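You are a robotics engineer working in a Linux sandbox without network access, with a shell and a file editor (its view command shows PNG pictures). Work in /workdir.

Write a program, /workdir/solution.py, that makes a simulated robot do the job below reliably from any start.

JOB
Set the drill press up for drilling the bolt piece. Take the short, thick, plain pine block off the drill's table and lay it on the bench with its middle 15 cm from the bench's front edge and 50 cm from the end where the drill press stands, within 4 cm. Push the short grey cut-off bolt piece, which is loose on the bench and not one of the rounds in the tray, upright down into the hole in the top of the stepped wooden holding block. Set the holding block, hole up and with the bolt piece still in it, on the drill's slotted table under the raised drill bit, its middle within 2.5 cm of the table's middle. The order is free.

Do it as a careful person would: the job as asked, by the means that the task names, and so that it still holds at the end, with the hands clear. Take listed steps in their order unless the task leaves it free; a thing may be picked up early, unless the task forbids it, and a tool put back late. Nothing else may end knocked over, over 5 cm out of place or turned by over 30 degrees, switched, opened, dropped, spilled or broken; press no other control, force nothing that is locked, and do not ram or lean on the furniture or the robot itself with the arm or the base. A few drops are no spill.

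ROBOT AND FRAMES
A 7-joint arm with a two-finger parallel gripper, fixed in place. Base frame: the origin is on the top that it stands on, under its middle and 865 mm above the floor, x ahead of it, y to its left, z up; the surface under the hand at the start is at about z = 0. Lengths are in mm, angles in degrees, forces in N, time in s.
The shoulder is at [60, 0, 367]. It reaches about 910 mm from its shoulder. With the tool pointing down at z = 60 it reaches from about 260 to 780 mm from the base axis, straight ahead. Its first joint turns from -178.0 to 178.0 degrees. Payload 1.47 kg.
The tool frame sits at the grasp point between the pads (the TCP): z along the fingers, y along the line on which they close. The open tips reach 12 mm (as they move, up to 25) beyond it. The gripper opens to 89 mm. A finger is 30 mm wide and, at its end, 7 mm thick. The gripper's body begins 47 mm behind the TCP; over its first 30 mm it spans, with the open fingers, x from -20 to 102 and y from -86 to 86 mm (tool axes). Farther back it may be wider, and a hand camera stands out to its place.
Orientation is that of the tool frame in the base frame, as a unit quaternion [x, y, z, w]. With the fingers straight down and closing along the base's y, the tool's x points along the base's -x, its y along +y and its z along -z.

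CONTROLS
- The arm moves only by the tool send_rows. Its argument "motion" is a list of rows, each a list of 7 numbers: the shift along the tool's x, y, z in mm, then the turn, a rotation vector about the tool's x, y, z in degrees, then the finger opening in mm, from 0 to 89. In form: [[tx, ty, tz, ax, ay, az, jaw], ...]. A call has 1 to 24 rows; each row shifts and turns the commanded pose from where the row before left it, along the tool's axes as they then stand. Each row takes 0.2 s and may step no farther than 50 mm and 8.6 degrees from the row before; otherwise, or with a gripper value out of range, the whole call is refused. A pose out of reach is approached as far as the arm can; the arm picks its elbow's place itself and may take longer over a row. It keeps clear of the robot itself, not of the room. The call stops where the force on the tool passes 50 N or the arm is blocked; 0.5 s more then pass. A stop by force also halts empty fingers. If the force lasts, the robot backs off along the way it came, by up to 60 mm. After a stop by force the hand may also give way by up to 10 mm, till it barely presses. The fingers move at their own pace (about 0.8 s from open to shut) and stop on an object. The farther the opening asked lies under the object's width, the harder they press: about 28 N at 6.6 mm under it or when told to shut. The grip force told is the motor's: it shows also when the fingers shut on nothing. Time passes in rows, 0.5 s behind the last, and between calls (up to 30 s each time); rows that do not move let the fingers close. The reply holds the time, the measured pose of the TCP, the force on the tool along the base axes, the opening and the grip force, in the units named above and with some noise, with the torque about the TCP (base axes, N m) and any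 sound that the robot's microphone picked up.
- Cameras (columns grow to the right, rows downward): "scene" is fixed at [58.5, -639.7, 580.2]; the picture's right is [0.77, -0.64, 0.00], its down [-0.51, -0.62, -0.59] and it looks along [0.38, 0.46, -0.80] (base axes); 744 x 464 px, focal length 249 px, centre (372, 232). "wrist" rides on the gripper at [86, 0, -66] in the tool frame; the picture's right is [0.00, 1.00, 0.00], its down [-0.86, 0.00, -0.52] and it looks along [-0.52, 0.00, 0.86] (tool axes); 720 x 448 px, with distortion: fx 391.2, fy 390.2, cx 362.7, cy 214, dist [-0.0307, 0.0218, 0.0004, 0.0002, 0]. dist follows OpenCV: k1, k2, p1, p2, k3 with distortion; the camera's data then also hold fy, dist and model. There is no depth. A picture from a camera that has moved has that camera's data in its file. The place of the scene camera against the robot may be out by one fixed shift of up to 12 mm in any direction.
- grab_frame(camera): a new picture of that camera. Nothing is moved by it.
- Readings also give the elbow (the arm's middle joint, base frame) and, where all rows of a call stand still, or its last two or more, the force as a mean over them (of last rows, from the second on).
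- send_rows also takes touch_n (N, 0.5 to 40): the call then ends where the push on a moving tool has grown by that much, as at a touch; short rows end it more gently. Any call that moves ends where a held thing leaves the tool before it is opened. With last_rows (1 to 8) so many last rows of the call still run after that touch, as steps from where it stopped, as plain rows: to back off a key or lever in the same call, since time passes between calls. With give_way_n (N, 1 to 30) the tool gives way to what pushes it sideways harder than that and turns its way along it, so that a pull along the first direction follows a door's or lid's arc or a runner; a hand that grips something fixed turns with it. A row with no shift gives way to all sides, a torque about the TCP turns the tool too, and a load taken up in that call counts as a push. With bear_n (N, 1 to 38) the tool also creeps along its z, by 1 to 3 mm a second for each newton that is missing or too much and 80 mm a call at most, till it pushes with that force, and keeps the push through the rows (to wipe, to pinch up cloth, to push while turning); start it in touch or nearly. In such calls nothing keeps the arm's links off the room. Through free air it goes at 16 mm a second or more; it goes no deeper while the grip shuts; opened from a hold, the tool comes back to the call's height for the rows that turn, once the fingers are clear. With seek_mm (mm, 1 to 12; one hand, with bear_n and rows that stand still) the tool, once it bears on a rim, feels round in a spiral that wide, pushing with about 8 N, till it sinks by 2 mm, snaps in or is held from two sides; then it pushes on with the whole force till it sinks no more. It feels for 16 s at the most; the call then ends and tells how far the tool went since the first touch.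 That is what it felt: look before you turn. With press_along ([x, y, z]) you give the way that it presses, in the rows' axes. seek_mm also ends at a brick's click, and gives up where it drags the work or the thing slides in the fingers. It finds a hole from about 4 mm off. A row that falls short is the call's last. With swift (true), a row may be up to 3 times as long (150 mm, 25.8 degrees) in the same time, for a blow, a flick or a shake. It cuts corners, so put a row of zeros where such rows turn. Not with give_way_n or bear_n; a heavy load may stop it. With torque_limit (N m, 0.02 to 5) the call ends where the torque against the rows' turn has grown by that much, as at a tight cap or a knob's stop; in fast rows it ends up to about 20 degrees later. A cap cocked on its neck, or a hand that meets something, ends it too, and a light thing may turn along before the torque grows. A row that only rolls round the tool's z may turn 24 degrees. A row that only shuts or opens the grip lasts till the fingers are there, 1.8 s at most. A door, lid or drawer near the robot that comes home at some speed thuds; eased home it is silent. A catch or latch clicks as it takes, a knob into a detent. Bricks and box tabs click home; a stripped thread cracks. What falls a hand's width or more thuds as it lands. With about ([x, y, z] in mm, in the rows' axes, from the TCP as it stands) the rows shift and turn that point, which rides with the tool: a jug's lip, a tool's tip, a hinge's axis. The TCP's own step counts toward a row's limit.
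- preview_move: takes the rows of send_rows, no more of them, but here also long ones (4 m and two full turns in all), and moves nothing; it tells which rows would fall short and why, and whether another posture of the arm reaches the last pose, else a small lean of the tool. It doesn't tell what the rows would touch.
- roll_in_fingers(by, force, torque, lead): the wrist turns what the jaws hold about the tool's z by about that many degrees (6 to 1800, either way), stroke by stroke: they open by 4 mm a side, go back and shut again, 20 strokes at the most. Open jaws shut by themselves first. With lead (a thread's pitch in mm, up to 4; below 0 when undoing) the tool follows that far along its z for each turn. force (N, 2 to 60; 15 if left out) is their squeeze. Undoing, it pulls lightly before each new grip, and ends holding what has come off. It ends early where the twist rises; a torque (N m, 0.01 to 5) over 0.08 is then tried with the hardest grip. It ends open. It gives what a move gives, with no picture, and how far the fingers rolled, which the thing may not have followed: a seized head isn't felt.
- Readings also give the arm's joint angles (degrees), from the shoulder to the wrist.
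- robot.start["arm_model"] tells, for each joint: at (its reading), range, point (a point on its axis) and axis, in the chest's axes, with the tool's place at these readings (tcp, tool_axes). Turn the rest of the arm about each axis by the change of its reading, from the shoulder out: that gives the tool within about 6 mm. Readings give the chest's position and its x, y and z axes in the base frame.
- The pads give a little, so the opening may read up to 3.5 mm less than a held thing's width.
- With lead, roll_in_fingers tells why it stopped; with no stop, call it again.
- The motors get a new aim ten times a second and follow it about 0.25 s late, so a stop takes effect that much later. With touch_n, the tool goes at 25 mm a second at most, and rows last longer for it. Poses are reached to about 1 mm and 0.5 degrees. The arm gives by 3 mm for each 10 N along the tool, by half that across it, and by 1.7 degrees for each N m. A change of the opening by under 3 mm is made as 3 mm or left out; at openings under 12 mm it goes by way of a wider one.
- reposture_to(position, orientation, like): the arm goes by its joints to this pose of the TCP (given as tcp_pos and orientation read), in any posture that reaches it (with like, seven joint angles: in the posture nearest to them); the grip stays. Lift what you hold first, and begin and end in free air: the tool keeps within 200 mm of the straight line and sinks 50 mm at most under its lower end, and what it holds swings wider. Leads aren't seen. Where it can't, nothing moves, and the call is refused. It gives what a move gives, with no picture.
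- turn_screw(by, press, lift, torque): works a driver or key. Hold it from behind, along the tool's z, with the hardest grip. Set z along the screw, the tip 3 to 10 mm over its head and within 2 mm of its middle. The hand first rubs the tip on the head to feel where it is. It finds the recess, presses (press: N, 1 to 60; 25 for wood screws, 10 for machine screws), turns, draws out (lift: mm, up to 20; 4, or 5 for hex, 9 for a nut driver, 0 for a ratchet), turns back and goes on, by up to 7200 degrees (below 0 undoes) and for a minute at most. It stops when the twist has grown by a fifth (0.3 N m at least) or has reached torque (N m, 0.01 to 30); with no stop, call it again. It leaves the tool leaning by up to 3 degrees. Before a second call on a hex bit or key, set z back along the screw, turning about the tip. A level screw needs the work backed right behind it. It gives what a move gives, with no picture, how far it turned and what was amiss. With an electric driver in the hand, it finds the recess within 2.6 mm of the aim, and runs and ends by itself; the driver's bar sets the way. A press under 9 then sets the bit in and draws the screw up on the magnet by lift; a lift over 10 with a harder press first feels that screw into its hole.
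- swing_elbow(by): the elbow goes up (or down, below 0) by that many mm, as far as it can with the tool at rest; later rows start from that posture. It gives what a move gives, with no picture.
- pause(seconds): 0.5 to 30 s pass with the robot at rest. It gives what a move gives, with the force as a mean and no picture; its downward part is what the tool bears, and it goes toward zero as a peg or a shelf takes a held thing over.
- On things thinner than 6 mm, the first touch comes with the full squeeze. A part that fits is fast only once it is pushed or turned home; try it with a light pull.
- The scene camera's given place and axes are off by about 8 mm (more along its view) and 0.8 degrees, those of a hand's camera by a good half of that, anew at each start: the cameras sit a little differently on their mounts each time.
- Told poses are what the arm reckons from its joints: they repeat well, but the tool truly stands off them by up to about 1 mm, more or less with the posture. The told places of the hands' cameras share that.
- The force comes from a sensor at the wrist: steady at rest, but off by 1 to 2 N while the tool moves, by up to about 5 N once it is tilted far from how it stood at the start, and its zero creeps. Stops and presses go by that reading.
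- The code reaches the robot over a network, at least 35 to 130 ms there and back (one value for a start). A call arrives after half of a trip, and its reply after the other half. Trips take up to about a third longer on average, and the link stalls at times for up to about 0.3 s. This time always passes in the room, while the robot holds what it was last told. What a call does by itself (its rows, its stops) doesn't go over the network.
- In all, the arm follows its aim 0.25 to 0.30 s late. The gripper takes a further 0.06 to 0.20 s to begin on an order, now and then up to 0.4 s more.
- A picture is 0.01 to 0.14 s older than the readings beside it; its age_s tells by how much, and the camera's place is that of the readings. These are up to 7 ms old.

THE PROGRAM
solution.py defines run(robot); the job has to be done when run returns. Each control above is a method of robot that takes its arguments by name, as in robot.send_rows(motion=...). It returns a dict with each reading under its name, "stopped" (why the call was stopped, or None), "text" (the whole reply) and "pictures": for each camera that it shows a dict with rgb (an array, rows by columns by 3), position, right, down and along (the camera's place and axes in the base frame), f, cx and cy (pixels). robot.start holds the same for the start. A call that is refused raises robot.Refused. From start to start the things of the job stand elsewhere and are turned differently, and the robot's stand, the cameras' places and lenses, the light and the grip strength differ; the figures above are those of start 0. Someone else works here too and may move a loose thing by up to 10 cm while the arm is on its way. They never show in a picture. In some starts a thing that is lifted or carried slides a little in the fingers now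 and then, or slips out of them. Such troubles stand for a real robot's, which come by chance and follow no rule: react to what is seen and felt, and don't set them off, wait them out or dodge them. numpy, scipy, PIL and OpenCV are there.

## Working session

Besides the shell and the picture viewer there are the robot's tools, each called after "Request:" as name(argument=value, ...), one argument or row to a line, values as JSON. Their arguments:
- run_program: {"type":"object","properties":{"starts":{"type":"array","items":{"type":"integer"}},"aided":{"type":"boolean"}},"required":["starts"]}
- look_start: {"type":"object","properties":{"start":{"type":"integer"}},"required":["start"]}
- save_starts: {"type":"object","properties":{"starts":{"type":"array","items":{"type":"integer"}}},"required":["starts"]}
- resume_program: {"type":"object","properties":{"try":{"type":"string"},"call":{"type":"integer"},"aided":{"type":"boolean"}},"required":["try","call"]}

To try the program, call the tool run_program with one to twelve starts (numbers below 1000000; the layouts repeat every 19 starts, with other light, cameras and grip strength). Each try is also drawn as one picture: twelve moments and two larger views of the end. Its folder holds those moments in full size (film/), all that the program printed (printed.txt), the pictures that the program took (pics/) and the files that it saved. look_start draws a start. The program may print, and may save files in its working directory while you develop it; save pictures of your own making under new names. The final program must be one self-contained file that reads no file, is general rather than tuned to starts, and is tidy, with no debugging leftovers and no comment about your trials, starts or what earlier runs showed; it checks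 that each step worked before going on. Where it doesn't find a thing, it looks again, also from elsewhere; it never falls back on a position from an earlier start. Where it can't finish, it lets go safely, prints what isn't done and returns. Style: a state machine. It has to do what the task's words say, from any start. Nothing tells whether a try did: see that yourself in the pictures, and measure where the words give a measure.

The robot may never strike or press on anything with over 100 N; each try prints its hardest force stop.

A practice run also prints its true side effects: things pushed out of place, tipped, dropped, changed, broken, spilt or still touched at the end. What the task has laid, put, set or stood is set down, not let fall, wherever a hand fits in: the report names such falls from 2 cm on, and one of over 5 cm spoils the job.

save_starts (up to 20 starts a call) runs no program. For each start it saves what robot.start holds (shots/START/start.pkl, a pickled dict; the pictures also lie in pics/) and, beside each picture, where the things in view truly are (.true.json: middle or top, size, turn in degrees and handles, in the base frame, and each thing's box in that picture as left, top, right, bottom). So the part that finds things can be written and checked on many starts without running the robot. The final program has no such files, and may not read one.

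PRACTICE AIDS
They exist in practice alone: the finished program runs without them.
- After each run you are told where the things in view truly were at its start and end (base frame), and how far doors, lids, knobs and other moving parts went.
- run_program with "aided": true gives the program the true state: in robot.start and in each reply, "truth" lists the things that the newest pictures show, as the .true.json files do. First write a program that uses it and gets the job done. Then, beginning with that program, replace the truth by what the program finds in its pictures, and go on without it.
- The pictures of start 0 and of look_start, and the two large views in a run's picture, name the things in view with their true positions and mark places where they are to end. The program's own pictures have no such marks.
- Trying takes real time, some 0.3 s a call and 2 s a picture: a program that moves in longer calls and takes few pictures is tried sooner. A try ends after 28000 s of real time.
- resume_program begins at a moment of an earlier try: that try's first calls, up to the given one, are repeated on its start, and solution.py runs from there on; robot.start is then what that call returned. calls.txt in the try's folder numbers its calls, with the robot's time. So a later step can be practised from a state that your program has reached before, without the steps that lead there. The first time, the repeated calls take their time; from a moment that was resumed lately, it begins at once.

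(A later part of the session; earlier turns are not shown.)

```bash
cd /workdir && cat src/job.py
```

```text
THE_BOLT, THE_PINE, THE_BLOCK = "bolt piece", "pine block", "holding block"
PINE_GOAL = (-500, 150)    # in the bench's frame
INSERTION_TILT = 15.0
ROOMY = 14.0               # the clearance from which the arm may move briskly
ASLANT = (5, 57, -5, 65)
TWISTS = (0, 25, -25, 50, -50, 75, -75, 100, -100, 125, -125, 150, -150)
BLOCK_GRIPS = [(57, 5, 28), (61, 2, 29), (53, 12, 29), (57, 14, 30), (65, 2, 32)]
TABLE_GRIPS = [(57, 6), (62, 2), (57, 14), (66, 6), (62, 18), (70, 10), (70, 22), (75, 24)]
BLOCK_RIGHTINGS = [(57, 8, 24), (-33, 8, 24)]
BOLT_RIGHTINGS = [(58, -1.5, 13.7), (54, -1.5, 13.1)]
# The place looked at in the bench's frame, the hand's twist and lean, and the camera's distance.
SURVEY_VIEWS = (((-120, 450, 100), 0, 60, 430), ((-320, 450, 0), 0, 35, 340), ((-310, 300, 0), 80, 0, 360),
                ((-290, 250, 0), 0, 50, 280), ((-310, 250, 0), -80, 0, 360), ((-400, 180, 0), 0, 15, 380),
                ((-530, 330, 0), 0, 15, 400))
GOALS = {THE_BOLT: "the bolt piece is not in the holding block's hole",
         THE_PINE: "the pine block does not lie at its place on the bench",
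         THE_BLOCK: "the holding block does not stand on the middle of the drill's table"}


class Transfer:
    """A planned move of a thing: the poses at which it is gripped and let go, and the state that follows the grip.

    Fingers that stand askew to the thing turn it by that much as they close.
    """

    def __init__(self, name, width, grip, goal, then, skew=0):
        self.name, self.width, self.grip, self.goal, self.then = name, width, grip, goal, then
        self.skew, self.setbacks = skew, 0
        self.opening = opening(width + abs(skew))

    def grips_like(self, other):
        return np.linalg.norm(self.grip.to_base(50 * np.eye(3)) - other.grip.to_base(50 * np.eye(3)), axis=1).max() < 4


def opening(width):
    return min(width + 22, 89)


def on_table(place):
    return place[2] > TABLE_HEIGHT - 10


def hover(pose):
    """The pose from which a grip is approached."""
    return pose.moved(20 * UP - 60 * pose.out if on_table(pose.tcp) else 45 * UP)


class Job:
    """The state machine: each state is a method that returns the next state."""

    def __init__(self, robot):
        self.arm = Arm(robot)
        self.bearing = self.arm.kinematics.bearing
        self.colours = self.bench = self.table = self.room = self.transfer = self.last_state = None
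        self.done, self.last_seen, self.failed, self.visits = set(), {}, [], collections.Counter()
        self.fallen = set()    # things that slipped and have not been set down since

    def run(self):
        state = self.survey
        while state and self.visits["recover"] < 40:
            self.visits[state.__name__] += 1
            try:
                state = state()
            except Setback as setback:
                print(f"{state.__name__}: {setback}")
                state, self.last_state = self.recover, state

    # ---- getting about

    def clearance(self, pose, gap=None, ignore=None):
        points = hand_points(self.arm.gap if gap is None else gap)
        if self.arm.load:
            points = np.concatenate([points, self.arm.load.points])
        return self.room.clearance(pose.to_base(points), ignore)

    def feasible(self, poses, gap=None, ignore=None, margin=3.0):
        return (all(abs(wrap(p.az - self.bearing(p.tcp))) < 160 for p in poses)
                and all(self.clearance(p, gap, ignore) >= margin for p in poses)
                and all(self.arm.kinematics.solve(p, 3) is not None for p in poses))

    def leg(self, a, joints, b, least):
        """The straight way between two poses: its cost, the joints at its end and its moves. None if it is barred."""
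        arm, end = self.arm, self.arm.kinematics.solve(b)
        if end is None:
            return None
        span = arm.span(a, b)
        way = [arm.between(a, b, share) for share in np.linspace(0, 1, int(span / 12) + 2)]
        room = min(map(self.clearance, way))
        if arm.load:
            span *= 1 + 3 * np.mean(self.room.beside_clutter([pose.to_base(arm.load.middle) for pose in way]) < 50)
        if room >= ROOMY:
            moves = arm.swings(a, joints, b, end, min(room / 2, 20 if arm.load else 50))
            return moves and (span + 15 + 5 * len(moves), end, moves)
        if room >= least and abs(arm.turn(a, b)) + abs(b.lean - a.lean) < 22:
            return 3 * span + 20, end, [(b, None)]
        return None

    def route(self, start, goal):
        """The moves of the cheapest way through poses above the two ends and back from them."""
        arm, poses = self.arm, [goal]
        for end, other in ((start, goal), (goal, start)):
            rises = {0, 25, 70, max(0, round(other.tcp[2] - end.tcp[2] + 10))}
            backs = [0 * UP, -50 * self.bench.u, -110 * self.bench.u, -110 * self.bench.v, 70 * self.bench.u]
            poses += [end.moved(rise * UP + back) for rise in rises for back in backs if rise or back.any()]
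            poses += [Pose(end.tcp + 60 * UP, end.az, lean) for lean in (0, 30) if not arm.load]
        half = arm.between(start, goal, 0.5)
        poses += [Pose(half.tcp + 30 * UP + out * heading(self.bearing(half.tcp)), az, half.lean)
                  for out in (-80, 80, 160) for az in (start.az, half.az, goal.az)]
        if arm.load:
            aside = heading(azimuth(goal.tcp - start.tcp) + 90)
            poses += [half.moved(20 * UP + reach * aside) for reach in (-150, -80, 80, 150)]
        least = min(5.0, self.clearance(start) - 2, self.clearance(goal) - 2)
        order, reached = itertools.count(), set()
        queue = [(0.0, next(order), 0.0, None, start, arm.joints, [])]
        while queue:
            _, _, cost, unchecked_from, pose, joints, moves = heapq.heappop(queue)
            if pose in reached:
                continue
            if unchecked_from:
                leg = self.leg(unchecked_from, joints, pose, least)
                if leg:
                    cost += leg[0]
                    guess = cost + arm.span(pose, goal)
                    heapq.heappush(queue, (guess, next(order), cost, None, pose, leg[1], moves + leg[2]))
            elif pose is goal:
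                return moves
            else:
                reached.add(pose)
                for onward in poses:
                    guess = cost + arm.span(pose, onward) + arm.span(onward, goal) + (20 if onward is goal else 40)
                    heapq.heappush(queue, (guess, next(order), cost, pose, onward, joints, moves))
        raise Setback("there is no clear way")

    def go(self, goal):
        """Goes to a pose: briskly where there is room, and elsewhere slowly enough to stop at a touch."""
        for pose, joints in self.route(self.arm.pose, goal):
            if joints is None:
                self.arm.glide(pose, 10.0, 12)
            else:
                self.arm.swing(pose, joints)

    def view_of(self, target, distance, leans=(31, 20, 42, 10, 55, 0), az=None):
        """Takes a picture of a place, from straight above if the arm can."""
        options = sorted(itertools.product(leans, TWISTS[:9]), key=lambda c: 10 * leans.index(c[0]) + abs(c[1]))
        for lean, twist in options:
            pose = self.arm.aimed_at(target, (self.bearing(target) if az is None else az) + twist, lean, distance)
            in_sight = on_table(target) or self.room.shows(pose.to_base(self.arm.eye), target)
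            if in_sight and self.feasible([pose], 89, margin=20):
                self.go(pose)
                if not self.arm.load:
                    self.arm.open(89)
                return self.arm.look()
        return None

    def views_of_table(self):
        views = [self.view_of(self.table + 16 * UP, 270, leans, self.bench.yaw + side)
                 for side, leans in ((35, (66, 60)), (5, (60, 56, 68)))]
        if not any(views):
            raise Setback("the drill's table cannot be looked at")
        return [view for view in views if view]

    def search(self, name):
        """Pictures of the bench: where the thing was last, then everywhere within reach."""
        places = [self.bench.place(u, v) for u, v in ((-300, 180), (-300, 480), (-540, 200), (-520, 480), (-130, 150))]
        for place in ([at(self.last_seen[name], 0)] if name in self.last_seen else []) + places:
            view = self.view_of(place, 330)
            if view is not None:
                yield view, place

    def note(self, name, thing):
        self.room.things[name], self.last_seen[name] = thing, thing.middle
        return thing

    def on_bench(self, place):
        u, v, _ = self.bench.local(place)
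        return -700 < u < 0 < v < 680

    def back_off(self):
        """Takes the empty hand out from among things, if that gives it more room."""
        pose = self.arm.pose
        if self.clearance(pose) < min(40, self.clearance(hover(pose))):
            self.arm.feel(hover(pose), 10.0, 12)

    def next_search(self):
        """The state that looks for the next thing to be dealt with; the holding block's turn comes last."""
        searches = [state for name, state in ((THE_BOLT, self.find_bolt), (THE_PINE, self.find_pine))
                    if name not in self.done]
        if not searches and THE_BLOCK not in self.done:
            searches = [self.find_block]
        return next((state for state in searches if self.visits[state.__name__] < 14), None)

    # ---- finding the way round

    def survey(self):
        """Finds the bench, calibrates the camera on its grain, then finds the drill's table and the loose things."""
        arm, views, bench = self.arm, [], None
        shoulder = arm.kinematics.points[0]
        arm.open(89)
        for az in (-45, 0, -90, 45, 90, -135, 135):
            if bench is None or len(views) < 2:
                pose = Pose(at(shoulder, 420) + 440 * heading(az), az, 50)
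                arm.swing(pose, arm.kinematics.solve(pose))
                views.append(arm.look())
                bench = find_bench(views, Colours(views))
        if bench is None:
            raise Setback("the bench's corner is not in view")
        for place, twist, lean, distance in SURVEY_VIEWS:
            target = bench.place(*place)
            poses = (arm.aimed_at(target, self.bearing(target) + twist, lean + more, distance)
                     for more in (0, -8, 8, -16, 16, -24))
            pose = next((p for p in poses if arm.kinematics.solve(p) is not None), None)
            if pose:
                arm.swing(pose, arm.kinematics.solve(pose))
                views.append(arm.look())
        self.colours = colours = Colours(views)
        for _ in range(2):
            arm.mount, matches, misfit = calibrate(views, bench.place(-330, 300), colours.warmth, arm.mount)
        self.bench = find_bench(views, colours) or bench
        self.table, fit = find_table(views, self.bench)
        if matches < 60 or misfit > 1.0 or fit < 0.38:
            raise Setback("the pictures of the bench and the drill's table do not agree")
        self.room = Room(self.bench, self.table, shoulder)
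        block = best_of(fit_shape([v], colours.deal, BLOCK, self.bench.place(-330, 300), 330) for v in views[-6:])
        if block.score > 0.55:
            self.note(THE_BLOCK, block)
        places = [spot.place(BOLT_CAP) for view in views for spot in grey_spots(view, colours) if spot.alone]
        places = [place for place in places if self.on_bench(place)]
        if places:
            most_seen = max(places, key=lambda p: sum(apart(p, q) < 6 for q in places))
            self.note(THE_BOLT, Sighting(BOLT, at(most_seen, 0), 0))
        self.room.map_clutter(views, colours)
        return self.next_search()

    def fit_block(self, views, near, reach):
        upright, tipped = (fit_shape(views, self.colours.deal, shape, near, reach) for shape in (BLOCK, BLOCK_ON_SIDE))
        return tipped if tipped.score > max(upright.score + 0.1, 0.68) else upright

    def fit_pine(self, views, near, reach):
        evidence = self.colours.bright if on_table(near) else self.colours.pine
        return best_of(fit_shape(views, evidence, shape, near, reach) for shape in (PINE, PINE_ON_EDGE, PINE_ON_END))

    def examine(self, name, thing, view, fit):
        """Settles by a second picture, from a step aside, which way up a block is and whether it lies on something."""
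        across = np.copysign(110, (thing.middle - view.eye) @ self.bench.v) * self.bench.v
        second = self.view_of(thing.middle + across, 330) or self.view_of(thing.middle - across, 330)
        if second is None:
            return thing
        outline = Box(thing.middle, thing.yaw, thing.shape.size).points()
        floors = range(0, 49, 8) if name in self.fallen and self.room.distance(outline, name) < 10 else [0]
        return best_of(fit([view, second], at(thing.middle, floor), 56) for floor in floors)

    def locate_block(self):
        """Finds the holding block anew; returns it and the pictures that show it."""
        last = self.last_seen.get(THE_BLOCK, UP)
        if on_table(last):
            views = self.views_of_table()
            block = fit_shape(views, self.colours.bright, BLOCK, self.table, 100)
            if block.score > 0.45:
                return self.note(THE_BLOCK, block), views
        for view, place in self.search(THE_BLOCK):
            block = self.fit_block([view], place, 260)
            if block.score > 0.4 and apart(block.middle, place) > 50:
                view = self.view_of(block.middle, 330) or view
                block = self.fit_block([view], block.middle, 120)
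            if block.score > 0.35 and THE_BLOCK in self.fallen:
                block = self.examine(THE_BLOCK, block, view, self.fit_block)
            if block.score > (0.42 if apart(block.middle, last) < 70 else 0.55):
                return self.note(THE_BLOCK, block), [view]
        raise Setback("the holding block is not to be seen")

    def locate_pine(self):
        if on_table(self.last_seen.get(THE_PINE, self.table)):
            pine = self.fit_pine(self.views_of_table(), self.table, 90)
            if pine.score > 0.6:
                return self.note(THE_PINE, pine)
        for view, place in self.search(THE_PINE):
            pine = self.fit_pine([view], place, 260)
            if pine.score > 0.5:
                pine = self.examine(THE_PINE, pine, view, self.fit_pine)
            if pine.score > 0.6:
                return self.note(THE_PINE, pine)
        raise Setback("the pine block is not to be seen")

    def sight_again(self, name):
        """Checks from close by that a thing is still where it was, and takes its place more exactly."""
        thing, view = self.room.things[name], self.arm.look()
        if name == THE_BOLT:
            seen = match_bolt(view, self.colours, thing, 14)
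        else:
            wood = self.colours.pine if name == THE_PINE else self.colours.deal
            evidence = self.colours.bright if on_table(thing.middle) else wood
< truncated lines 294-365 >
...ings[name]
        goals = self.handy_places(name, upright, 90 if upright.size[0] == thing.shape.size[0] else 0, 480)
        for top, (lean, back, height) in itertools.product(thing.shape.tops, grips):
            width, topward = thing.shape.width(top), heading(thing.yaw + top)
            tips = thing.middle + back * topward + height * UP
            grip = Pose(tips, azimuth(-lean * topward), lean, (0, 0, tip_reach(width)))
            sole = grip.to_tool(thing.middle + (thing.shape.size[2] * UP - upright.size[2] * topward) / 2)
            if self.feasible([grip, hover(grip)], opening(width), name):
                for place, az in goals:
                    yield Transfer(name, width, grip, Pose(place, az, lean - 90 * np.sign(lean), sole), self.put_down)

    def block_aside(self):
        """Transfers that make room by moving the holding block to a handier place."""
        if THE_BLOCK not in self.done:
            grips = [(lean, 0, 26) for lean in (0, 15, 30, 45)] + BLOCK_GRIPS
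            yield from self.asides(THE_BLOCK, grips)

    def pick_up(self):
        arm, t = self.arm, self.transfer
        arm.open(t.opening)
        self.go(hover(t.grip))
        grip = t.grip.moved(self.sight_again(t.name))
        arm.glide(hover(grip))
        if self.room.things[t.name].shape is BOLT_LYING:
            arm.glide(grip.moved(4 * UP), 5.0, 8)
            arm.feel(grip.moved(-5 * UP), 0.7, 3)
            arm.glide(arm.pose.moved(2 * UP), 1.0)
        else:
            arm.glide(grip, 5.0, 8)
        if t.name != THE_BOLT:
            self.sight_again(t.name)
        self.room.things[t.name].yaw += t.skew
        arm.grasp(t.name, self.room.things[t.name], t.width)
        del self.room.things[t.name]
        if not on_table(grip.tcp):
            arm.glide(hover(grip), 10.0)
        elif t.name == THE_PINE:
            arm.glide(grip.moved(10 * UP), 5.0)
        return t.then

    def lower(self, depth, force=8):
        """Lowers the load until it rests."""
        if not self.arm.feel(self.arm.pose.moved(-depth * UP), 2.0, force):
            raise Setback("nothing was felt under the load")

    def release(self):
        arm, load = self.arm, self.arm.load
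        self.last_seen[load.name] = arm.pose.to_base(load.middle)
        self.fallen.discard(load.name)
        arm.open(opening(load.width))
        self.back_off()

    def put_down(self):
        goal = self.transfer.goal
        self.go(hover(goal))
        if not self.arm.feel(goal.moved(8 * UP), 5.0, 6):
            self.lower(25)
        self.release()
        return self.next_search()

    def put_back(self):
        """Gives up a grip that does not serve, by setting the thing down where it was."""
        self.failed.append(self.transfer)
        self.transfer.goal = self.transfer.grip
        return self.put_down()

    def recover(self):
        """After a setback: goes on with what is in the hand, or frees the hand and looks for the thing again."""
        if self.room is None:
            return self.survey if self.visits["survey"] < 3 else None
        if self.arm.load:
            self.transfer.setbacks += 1
            if self.transfer.setbacks < 4:
                return self.transfer.then
            return self.put_back if self.transfer.setbacks < 6 else None
        if self.arm.dropped:
            name, place = self.arm.dropped
            self.last_seen[name], self.arm.dropped = place, None
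            self.fallen.add(name)
        elif self.last_state == self.pick_up:
            self.failed.append(self.transfer)
        if self.arm.jaw == 0:
            self.arm.open(opening(self.arm.gap))
        if self.clearance(self.arm.pose) < 60:
            self.back_off()
        return self.next_search()

    # ---- the bolt piece

    def support(self, place):
        """The height of what lies under a place: one of the holding block's steps, or the bench."""
        steps = boxes_of(self.room.things[THE_BLOCK]) if THE_BLOCK in self.room.things else []
        return max([2 * box.half[2] for box in steps if box.distance(at(place, 1)) < 0] + [0.0])

    def spot_near(self, view, place, reach):
        spots = [s for level in (0.4, 0.55) for s in grey_spots(view, self.colours, place[2], level)]
        return next((s for s in spots if apart(s.place(place[2]), place) < reach), None)

    def inspect(self, place):
        """Looks at a grey spot from two sides; returns the bolt piece if shape and height are its own."""
        above = self.view_of(place, 190)
        first = above and self.spot_near(above, place, 16)
        standing = first and first.length < min(11, 1.45 * first.width)
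        lying = first and 22 < first.length < 34 and first.width < 9.5 and self.room.beside_clutter([place])[0] > 0
        leans = [lean for lean in ASLANT if abs(lean - self.arm.pose.lean) > 20]
        aslant = (standing or lying) and self.view_of(place, 190, leans)
        second = aslant and self.spot_near(aslant, first.place(place[2]), 16)
        if not second:
            return None
        height = min(np.arange(-5, 80, 0.5), key=lambda z: apart(first.place(z), second.place(z)))
        floor = self.support(first.place(height))
        if standing and abs(height - floor - BOLT_CAP) < 6:
            return Sighting(BOLT, at(first.place(height), floor), 0)
        return first.as_lying_bolt(floor) if lying and height - floor < 18 else None

    def locate_bolt(self):
        for view, place in self.search(THE_BOLT):
            spots = [s.place(15) for s in grey_spots(view, self.colours)
                     if s.alone or self.room.beside_clutter([s.place(15)])[0] > 3]
            spots += [s.place(z + 8) for *_, z in BLOCK.faces[:2] for s in grey_spots(view, self.colours, z, 0.55)
                      if self.support(s.place(z + 8)) == z]
            for spot in sorted(filter(self.on_bench, spots), key=lambda p: apart(p, place))[:3]:
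                bolt = self.inspect(spot)
                if bolt:
                    return self.note(THE_BOLT, bolt)
        raise Setback("the bolt piece is not to be seen")

    def find_bolt(self):
        block, views = self.locate_block()
        if block.middle[2] > 0 or block.shape is not BLOCK:
            return self.choose(self.rightings(THE_BLOCK, BLOCK, BLOCK_RIGHTINGS))
        if self.visits["insert_bolt"] and self.last_state != self.press_bolt and self.bolt_in_hole(block, views):
            return self.press_bolt
        bolt = self.locate_bolt()
        if bolt.shape is BOLT:
            return self.choose(self.insertions(bolt))
        grips = [(lean, back, 1.2 + abs(lean) / 4) for lean in (0, 15, -15, 30) for back in (-lean / 3, 10, -10)]
        return self.choose(self.rightings(THE_BOLT, BOLT, BOLT_RIGHTINGS), self.asides(THE_BOLT, grips))

    def insertion_azimuth(self, hole, lean):
        for twist in TWISTS:
            az = self.bearing(hole) + twist
            poses = [Pose(hole + rise * UP, az, lean + tilt, (0, 0, 25))
                     for tilt, rise in ((0, 22), (INSERTION_TILT, 32))]
            if self.feasible(poses, 20, THE_BLOCK, 8):
                return az
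        return None

    def insertions(self, bolt):
        """Grips on the top of the standing bolt piece that leave its shank free and also suit the hole."""
        hole = at(self.room.things[THE_BLOCK].middle, BLOCK_HEIGHT)
        for lean in (0, 10, -10, 20, -20, 30, -30, 38, 45):
            if self.insertion_azimuth(hole, lean) is not None:
                for twist in TWISTS:
                    tips = bolt.middle + (16 - abs(lean) / 15) * UP
                    grip = Pose(tips, self.bearing(bolt.middle) + twist, lean, (-lean / 3.2, 0, 25))
                    in_sight = self.room.shows(hover(grip).to_base(self.arm.eye), bolt.middle)
                    if in_sight and self.clearance(grip, 32, THE_BOLT) > 7:
                        yield Transfer(THE_BOLT, BOLT_WIDTH, grip, None, self.insert_bolt)

    def insert_bolt(self):
        """Dips the edge of the tilted bolt piece into the hole, draws it to the hole's wall and rights it there."""
        arm, foot, lean = self.arm, self.arm.load.middle * (1, 0, 1), self.arm.load.lean
        attempt = self.transfer.setbacks
        block = self.locate_block()[0] if attempt else self.room.things[THE_BLOCK]
        hole = at(block.middle, BLOCK_HEIGHT)
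        az = self.insertion_azimuth(hole, lean)
        if az is None:
            raise Setback("the hole is out of reach with this grip")
        out, aside, shank = heading(az), heading(az + 90), -UP @ Pose(hole, az, lean).axes
        self.go(Pose(hole - 18 * out + 27 * UP, az, lean + INSERTION_TILT, foot))
        for reach, offset in ((18, 10 * UP - 13 * out), (5, 7 * UP + 4 * out)):
            hole = find_hole(arm.look(), self.colours, hole, reach)
            if hole is None:
                raise Setback("the hole is not where the holding block was")
            arm.glide(Pose(hole + offset + 2 * attempt * UP, az, lean + INSERTION_TILT, foot), 4.0, 6)
        for _ in range(3):
            error = (hole - arm.pose.to_base(foot)) @ aside + (0, 0, 1, -1)[attempt]
            if abs(error) > 0.35:
                arm.rows([np.r_[error * aside @ arm.tool, 0, 0, 0]])
        if arm.feel(arm.pose.moved(-20 * UP), 1.0, 2):
            slid = arm.pose.to_base(foot)[2] - BLOCK_HEIGHT
            foot = foot + (slid * shank if slid > 2.5 else 0)
        arm.rows([np.r_[-0.7 * out @ arm.tool, 0, 0, 0]] * 11, bear_n=3, press_along=(-UP @ arm.tool).tolist())
        arm.rows([(0, 0, 0, 0, -INSERTION_TILT / 8, 0)] * 8 + [np.zeros(6)] * 3,
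                 bear_n=3, about=foot.tolist(), press_along=shank.tolist())
        place = arm.pose.to_base(foot)
        if place[2] > BLOCK_HEIGHT - 10:
            arm.feel(arm.pose.moved((BLOCK_HEIGHT - 11 - place[2]) * UP), 1.0, 8)
            place = arm.pose.to_base(foot)
        if place[2] > BLOCK_HEIGHT - 5:
            arm.glide(arm.pose.moved(25 * UP), 4.0)
            raise Setback("the bolt piece did not go into the hole")
        self.last_seen[THE_BOLT] = place
        arm.open(18)
        arm.glide(arm.pose.moved(25 * UP), 5.0)
        return self.press_bolt

    def press_bolt(self):
        """Pushes the bolt piece home with the shut fingers, then checks it by its height and by sight."""
        arm, top = self.arm, at(self.last_seen[THE_BOLT], SEATED_HEIGHT)
        arm.open(0)
        azimuths = [arm.pose.az] + [self.bearing(top) + twist for twist in TWISTS]
        for az, lean in itertools.product(azimuths, (0, 10, 20, 30)):
            tip = (-12 if lean else 0, 0, 25)
            pose = Pose(top + 27 * UP, az, lean, tip)
            if self.feasible([pose, pose.moved(-27 * UP)], ignore=THE_BLOCK):
                break
        self.go(pose)
        for force in (10, 38):
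            arm.feel(pose.moved(-40 * UP), 1.5, force)
            home = arm.pose.to_base(tip)[2] < SEATED_HEIGHT + 1.5
            if home:
                break
        arm.glide(pose.moved(10 * UP), 8.0)
        if not (home and self.bolt_in_hole(*self.locate_block())):
            raise Setback("the bolt piece is not home in the hole")
        self.done.add(THE_BOLT)
        return self.next_search()

    def bolt_in_hole(self, block, views):
        """Whether the bolt piece's round top shows in the middle of the holding block."""
        seat = block.middle + (SEATED_HEIGHT - 1) * UP
        tops = [find_bolt_top(view, self.colours, seat, 10) for view in views if block.shape is BLOCK]
        spots = [top is not None and self.spot_near(view, top, 12) for view, top in zip(views, tops)]
        tops = [top for top, spot in zip(tops, spots) if top is not None and not (spot and spot.length > 20)]
        if tops:
            self.last_seen[THE_BOLT] = tops[-1]
        return bool(tops)

    # ---- the two blocks

    def find_pine(self):
        if THE_BLOCK not in self.room.things:
            self.locate_block()
        pine, goal = self.locate_pine(), self.bench.place(*PINE_GOAL)
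        if pine.shape is PINE and apart(pine.middle, goal) < 28 and THE_PINE not in self.fallen:
            self.done.add(THE_PINE)
            return self.next_search()
        height = pine.shape.size[2] / 2
        if on_table(pine.middle):
            grips = [(lean, back, height + 2) for lean, back in TABLE_GRIPS]
        else:
            grips = [(lean, 0, height + more) for more in (0, 6, 11) for lean in (0, 15, 30, 45, 57)]
        if pine.shape is PINE:
            places = [goal] + [goal + r * heading(a) for r in (11, 22) for a in range(0, 360, 45)]
            goals = self.free_places(THE_PINE, PINE, places, self.bench.yaw + np.array([90, 110, 70, 130, 45, 0]), 10)
            direct = self.moves(THE_PINE, grips, goals, self.put_down)
        else:
            direct = self.rightings(THE_PINE, PINE, [(57, 0, height), (-33, 2, height)])
        return self.choose(direct, self.asides(THE_PINE, grips))

    def find_block(self):
        block, views = self.locate_block()
        if not self.bolt_in_hole(block, views):
            self.done.discard(THE_BOLT)
            raise Setback("the bolt piece does not show upright in the hole")
        if on_table(block.middle) and apart(block.middle, self.table) < 14 and THE_BLOCK not in self.fallen:
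            self.done.add(THE_BLOCK)
            self.done.discard(THE_PINE)
            return self.find_pine
        goals = [(self.table, self.bench.yaw + turn) for turn in (0, 8, -8, 16)]
        return self.choose(self.moves(THE_BLOCK, BLOCK_GRIPS, goals, self.set_on_table))

    def set_on_table(self):
        """Brings the holding block in from the front, feels for the table short of the bit, and slips it under."""
        arm, goal = self.arm, self.transfer.goal
        short = goal.moved((24 + 6 * self.transfer.setbacks) * UP - 55 * goal.out)
        if not on_table(arm.tcp):
            self.go(short.moved(-150 * self.bench.v))
            arm.glide(short, 15.0)
        elif apart(arm.tcp, goal.tcp) > 65:
            self.go(short)
        self.lower(50, 10)
        rest = arm.tcp[2]
        for _ in range(2):
            if arm.tcp[2] < rest + 3:
                arm.glide(arm.pose.moved((rest + 4 - arm.tcp[2]) * UP), 2.0)
        arm.feel(goal.moved((arm.tcp[2] - goal.tcp[2]) * UP), 3.0, 6)
        self.lower(15, 6)
        self.release()
        return self.find_block

    # ---- the end

    def let_go(self):
        """Sets down whatever is still held, and takes the hand away from it."""
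        if self.arm.load:
            self.lower(self.arm.tcp[2])
            self.release()


def run(robot):
    job = Job(robot)
    for step in (job.run, job.let_go):
        try:
            step()
        except (Setback, robot.Refused) as trouble:
            print(f"stopped: {trouble}")
    undone = [text for name, text in GOALS.items() if name not in job.done]
    print("Not done: " + "; ".join(undone) if undone else "The drill press is set up.")
```

```bash
cd /workdir && sed -n 286,372p src/job.py
```

```text
    def sight_again(self, name):
        """Checks from close by that a thing is still where it was, and takes its place more exactly."""
        thing, view = self.room.things[name], self.arm.look()
        if name == THE_BOLT:
            seen = match_bolt(view, self.colours, thing, 14)
        else:
            wood = self.colours.pine if name == THE_PINE else self.colours.deal
            evidence = self.colours.bright if on_table(thing.middle) else wood
            seen = fit_shape([view], evidence, thing.shape, thing.middle, 110, thing.yaw)
        if seen.score < 0.35:
            raise Setback(f"the {name} is no longer where it was")
        self.note(name, seen)
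        if apart(seen.middle, thing.middle) > 4 + thing.shape.size[1] / 6 or abs(seen.yaw - thing.yaw) > 7:
            raise Setback(f"the {name} has moved")
        return seen.middle - thing.middle

    # ---- picking up and putting down

    def choose(self, *options):
        """Settles on the first transfer that the arm can reach and has room for, and whose grip has not just failed."""
        for t in itertools.chain(*options, self.block_aside()):
            poses = ([t.goal, hover(t.goal)] if t.goal else []) + [t.grip, hover(t.grip)]
            if not any(map(t.grips_like, self.failed)) and self.feasible(poses, opening(t.width), t.name):
                self.transfer = t
                return self.pick_up
        self.failed = []
        raise Setback("there is no room for a grip")

    def free_places(self, name, shape, places, yaws, margin):
        """Those of the places and turns at which a thing would lie well on the bench and clear of the others."""
        for place, yaw in itertools.product(places, yaws):
            outline = Box(place, yaw, shape.size).points()
            local = self.bench.local(outline)
            if self.room.distance(outline, name) > margin and local[:, 0].max() < -10 and local[:, 1].min() > 10:
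                yield place, yaw

    def handy_places(self, name, shape, turn, reach):
        """Places and their bearings, free for a shape so turned from the bearing; first roomy ones at this reach."""
        shoulder = self.arm.kinematics.points[0]
        places = [self.bench.place(u, v) for u in range(-520, -100, 30) for v in range(110, 400, 30)]
        places = [p for p in places if apart(p, self.bench.place(*PINE_GOAL)) > 0.7 * shape.size[0]]
        places.sort(key=lambda p: abs(apart(p, shoulder) - reach) - min(self.room.beside_clutter([p])[0], 130))
        free = [p for p in places if any(self.free_places(name, shape, [p], [self.bearing(p) + turn], 25))]
        return [(p, self.bearing(p)) for p in free[:40]]

    def moves(self, name, grips, goals, then):
        """Transfers to any of the goals (place, turn).

        A grip is given by the hand's lean, how far the finger tips stop short of the thing's middle, and their height.
        """
        thing, goals = self.room.things[name], list(goals)
        outward = self.bearing(thing.middle) - thing.yaw
        turns = sorted((0, 180, 90, 270), key=lambda t: (t % 180, abs(wrap(t - outward))))
        for skew, turn, (lean, back, height) in itertools.product((0, 12, -12, 24, -24), turns, grips):
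            width = thing.shape.width(turn)

            def pose(middle, az):
                return Pose(middle - back * heading(az) + height * UP, az, lean, (0, 0, tip_reach(width)))

            grip = pose(thing.middle, thing.yaw + turn + skew)
            if width + abs(skew) < 78 and self.feasible([grip, hover(grip)], opening(width + abs(skew))):
                ends = range(turn % thing.shape.period, 360, thing.shape.period)
                for (place, yaw), end in itertools.product(goals, ends):
                    yield Transfer(name, width, grip, pose(place, yaw + end), then, skew)

    def asides(self, name, grips):
        """Transfers that take a thing to where a leaning hand has room, unless it is at the best such place already."""
        thing, goals = self.room.things[name], []
        turn = 180 - max(thing.shape.tops, default=0)
        for place, bearing in self.handy_places(name, thing.shape, turn, 580):
            yaw = bearing + turn
            if apart(thing.middle, place) + abs(wrap(thing.yaw - yaw, thing.shape.period)) < 20:
                break
            if self.feasible([Pose(place + 14 * UP, bearing, 58, (0, 0, 25))], 70, name):
                goals.append((place, yaw))
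        yield from self.moves(name, grips, goals, self.put_down)

    def rightings(self, name, upright, grips):
        """Transfers that turn a tipped thing up again by a quarter turn of the hand; grips are as for moves."""
        thing = self.room.things[name]
        goals = self.handy_places(name, upright, 90 if upright.size[0] == thing.shape.size[0] else 0, 480)
        for top, (lean, back, height) in itertools.product(thing.shape.tops, grips):
            width, topward = thing.shape.width(top), heading(thing.yaw + top)
            tips = thing.middle + back * topward + height * UP
            grip = Pose(tips, azimuth(-lean * topward), lean, (0, 0, tip_reach(width)))
            sole = grip.to_tool(thing.middle + (thing.shape.size[2] * UP - upright.size[2] * topward) / 2)
            if self.feasible([grip, hover(grip)], opening(width), name):
```

```bash
cd /workdir && cat src/vis1.py | sed -n 1,185p
```

```text
"""Sets a drill press up for drilling a bolt piece.

The bolt piece goes into the holding block, the pine block from the drill's table to its place on the bench, and the
holding block onto the table. The parts of this file: pictures and what is found in them, the arm and the room around
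it, and the state machine Job. Lengths are in mm, angles in degrees, forces in N, places in the robot's base frame.
"""
import collections
import functools
import heapq
import itertools

import cv2
import numpy as np
from scipy.optimize import least_squares
from scipy.spatial.transform import Rotation

UP = np.array([0.0, 0.0, 1.0])


def heading(deg):
    """Level unit vector at this azimuth."""
    return np.array([np.cos(np.radians(deg)), np.sin(np.radians(deg)), 0.0])


def azimuth(v):
    return float(np.degrees(np.arctan2(v[1], v[0])))


def wrap(deg, period=360.0):
    return (deg + period / 2) % period - period / 2


def at(p, z):
    return np.array([p[0], p[1], z], float)


def apart(a, b):
    """Level distance of two points."""
    return float(np.hypot(a[0] - b[0], a[1] - b[1]))


def blur(image, sigma):
    return cv2.GaussianBlur(np.asarray(image, np.float32), (0, 0), sigma)


def disc(radius):
    return cv2.getStructuringElement(cv2.MORPH_ELLIPSE, (2 * int(radius) + 1,) * 2)


def grow(mask, radius):
    return cv2.dilate(mask.astype(np.uint8), disc(radius)) > 0


def shrink(mask, radius):
    return cv2.erode(mask.astype(np.uint8), disc(radius)) > 0


def tip_reach(gap):
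    """How far the finger tips stand beyond the TCP at this opening."""
    return 25.0 - 13.0 * (gap / 89.0) ** 2.3


class View:
    """A picture of the hand camera; mount corrects the camera's told place and axes."""

    def __init__(self, picture, tcp, tool, gap, mount):
        self.picture, self.tcp, self.tool, self.gap = picture, tcp, tool, gap
        self.focal = np.array([picture["f"], picture.get("fy", picture["f"])])
        self.centre = np.array([picture["cx"], picture["cy"]])
        self.dist = np.asarray(picture.get("dist", np.zeros(5)), float)
        self.remount(mount)
        logs = np.log(blur(picture["rgb"], 0.8) + 4)
        self.light = logs[..., 1]
        self.warmth = logs[..., 0] - logs[..., 2]

    def remount(self, mount):
        told = np.column_stack([self.picture[k] for k in ("right", "down", "along")])
        self.axes = (Rotation.from_matrix(told) * Rotation.from_rotvec(mount[3:], degrees=True)).as_matrix()
        self.eye = np.asarray(self.picture["position"], float) + told @ mount[:3]

    def _distort(self, n):
        k1, k2, p1, p2, k3 = self.dist
        x, y = n[..., 0], n[..., 1]
        r = np.minimum(x * x + y * y, 4.0)
        s = 1 + r * (k1 + r * (k2 + r * k3))
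        return np.stack([x * s + 2 * p1 * x * y + p2 * (r + 2 * x * x),
                         y * s + p1 * (r + 2 * y * y) + 2 * p2 * x * y], -1)

    def pixel(self, points):
        c = (np.asarray(points, float) - self.eye) @ self.axes
        n = np.clip(c[..., :2] / np.maximum(c[..., 2:], 1e-3), -9, 9)
        return self._distort(n) * self.focal + self.centre

    def ray(self, pixels):
        seen = (np.asarray(pixels, float) - self.centre) / self.focal
        n = seen
        for _ in range(4):
            n = n + seen - self._distort(n)
        return np.concatenate([n, np.ones_like(n[..., :1])], -1) @ self.axes.T

    def point(self, pixels, z):
        """Where the rays of these pixels meet the level plane at height z."""
        d = self.ray(pixels)
        return self.eye + d * (z - self.eye[2]) / np.minimum(d[..., 2:], -1e-3)

    def outline(self, points):
        """Mask of the convex hull of these points."""
        mask = np.zeros(self.light.shape, np.uint8)
        hull = cv2.convexHull(np.round(self.pixel(points) * 8).astype(np.int32))
        return cv2.fillConvexPoly(mask, hull, 1, shift=3) > 0

    def unhidden(self, margin=2.0):
        """Mask of the pixels that the fingers do not cover."""
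        mask = np.ones(self.light.shape, bool)
        tip = tip_reach(self.gap)
        profile = (-margin, tip + margin), (8 + margin, tip + margin), (-margin, tip - 70), (22 + margin, tip - 70)
        for side in (-1, 1):
            finger = [(x * (15 + margin), side * (self.gap / 2 + y), z) for x in (-1, 1) for y, z in profile]
            mask &= ~self.outline(self.tcp + np.array(finger) @ self.tool.T)
        return mask


class Grid:
    """A square, level raster round a point, for pictures redrawn as seen from straight above."""

    def __init__(self, middle, half, step):
        self.step = step
        self.size = 2 * int(half / step) + 1
        self.origin = np.asarray(middle[:2], float) - self.size // 2 * step
        self.xy = self.place(np.dstack(np.meshgrid(np.arange(self.size), np.arange(self.size))))

    def place(self, cells):
        return self.origin + np.asarray(cells) * self.step

    def cell(self, points):
        return (np.asarray(points)[..., :2] - self.origin) / self.step

    def draw(self, view, z, *images):
        px = view.pixel(np.dstack([self.xy, np.full(self.xy.shape[:2], z)])).astype(np.float32)
        return [cv2.remap(np.asarray(image, np.float32), px, None, cv2.INTER_LINEAR) for image in images]


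def match_patches(first, second, usable, half=20, reach=20):
    """Pairs of cells at which two level redrawings show the same patch of the bench."""
    pairs = []
    border = half + reach
    for row, col in itertools.product(range(border, len(first) - border, half), repeat=2):
        if not usable[row, col]:
            continue
        patch = first[row - half:row + half + 1, col - half:col + half + 1]
        around = second[row - border:row + border + 1, col - border:col + border + 1]
        score = cv2.matchTemplate(around, patch, cv2.TM_CCOEFF_NORMED)
        _, best, _, (x, y) = cv2.minMaxLoc(score)
        if best > 0.55 and 0 < x < 2 * reach and 0 < y < 2 * reach:
            fine = [(b - a) / (2 * (2 * best - a - b) + 1e-9)
                    for a, b in ((score[y, x - 1], score[y, x + 1]), (score[y - 1, x], score[y + 1, x]))]
            pairs.append([(col, row), (col + x - reach + fine[0], row + y - reach + fine[1])])
    return np.array(pairs).reshape(-1, 2, 2)


def calibrate(views, middle, wood, mount):
    """The camera mount with which all views agree on the bench's grain, the number of matches, and their misfit."""
    grid = Grid(middle, 320, 1.0)
    maps = []
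    for view in views:
        bare = (blur(view.warmth, 3) > 0.7 * wood) & view.unhidden(7)
        light, seen = grid.draw(view, 0.0, view.light, bare)
        maps.append((blur(light, 1.0) - blur(light, 5.0), cv2.blur(seen, (55, 55)) > 0.995))
    matches = []
    for (a, (grain_a, seen_a)), (b, (grain_b, seen_b)) in itertools.combinations(zip(views, maps), 2):
        cells = match_patches(grain_a, grain_b, seen_a & seen_b)
        places = np.concatenate([grid.place(cells), np.zeros((len(cells), 2, 1))], -1)
        matches.append((a, a.pixel(places[:, 0]), b, b.pixel(places[:, 1])))

    def misfit(x):
        for view in views:
            view.remount(x)
        gaps = [(a.point(pa, 0.0) - b.point(pb, 0.0))[:, :2].ravel() for a, pa, b, pb in matches]
        return np.concatenate(gaps + [x[:3] / 8, x[3:]])

    for scale in (3.0, 0.4):
        fit = least_squares(misfit, mount, loss="cauchy", f_scale=scale)
        mount = fit.x
    misfit(mount)
    return mount, len(fit.fun) // 2, float(np.median(np.abs(fit.fun)))
```

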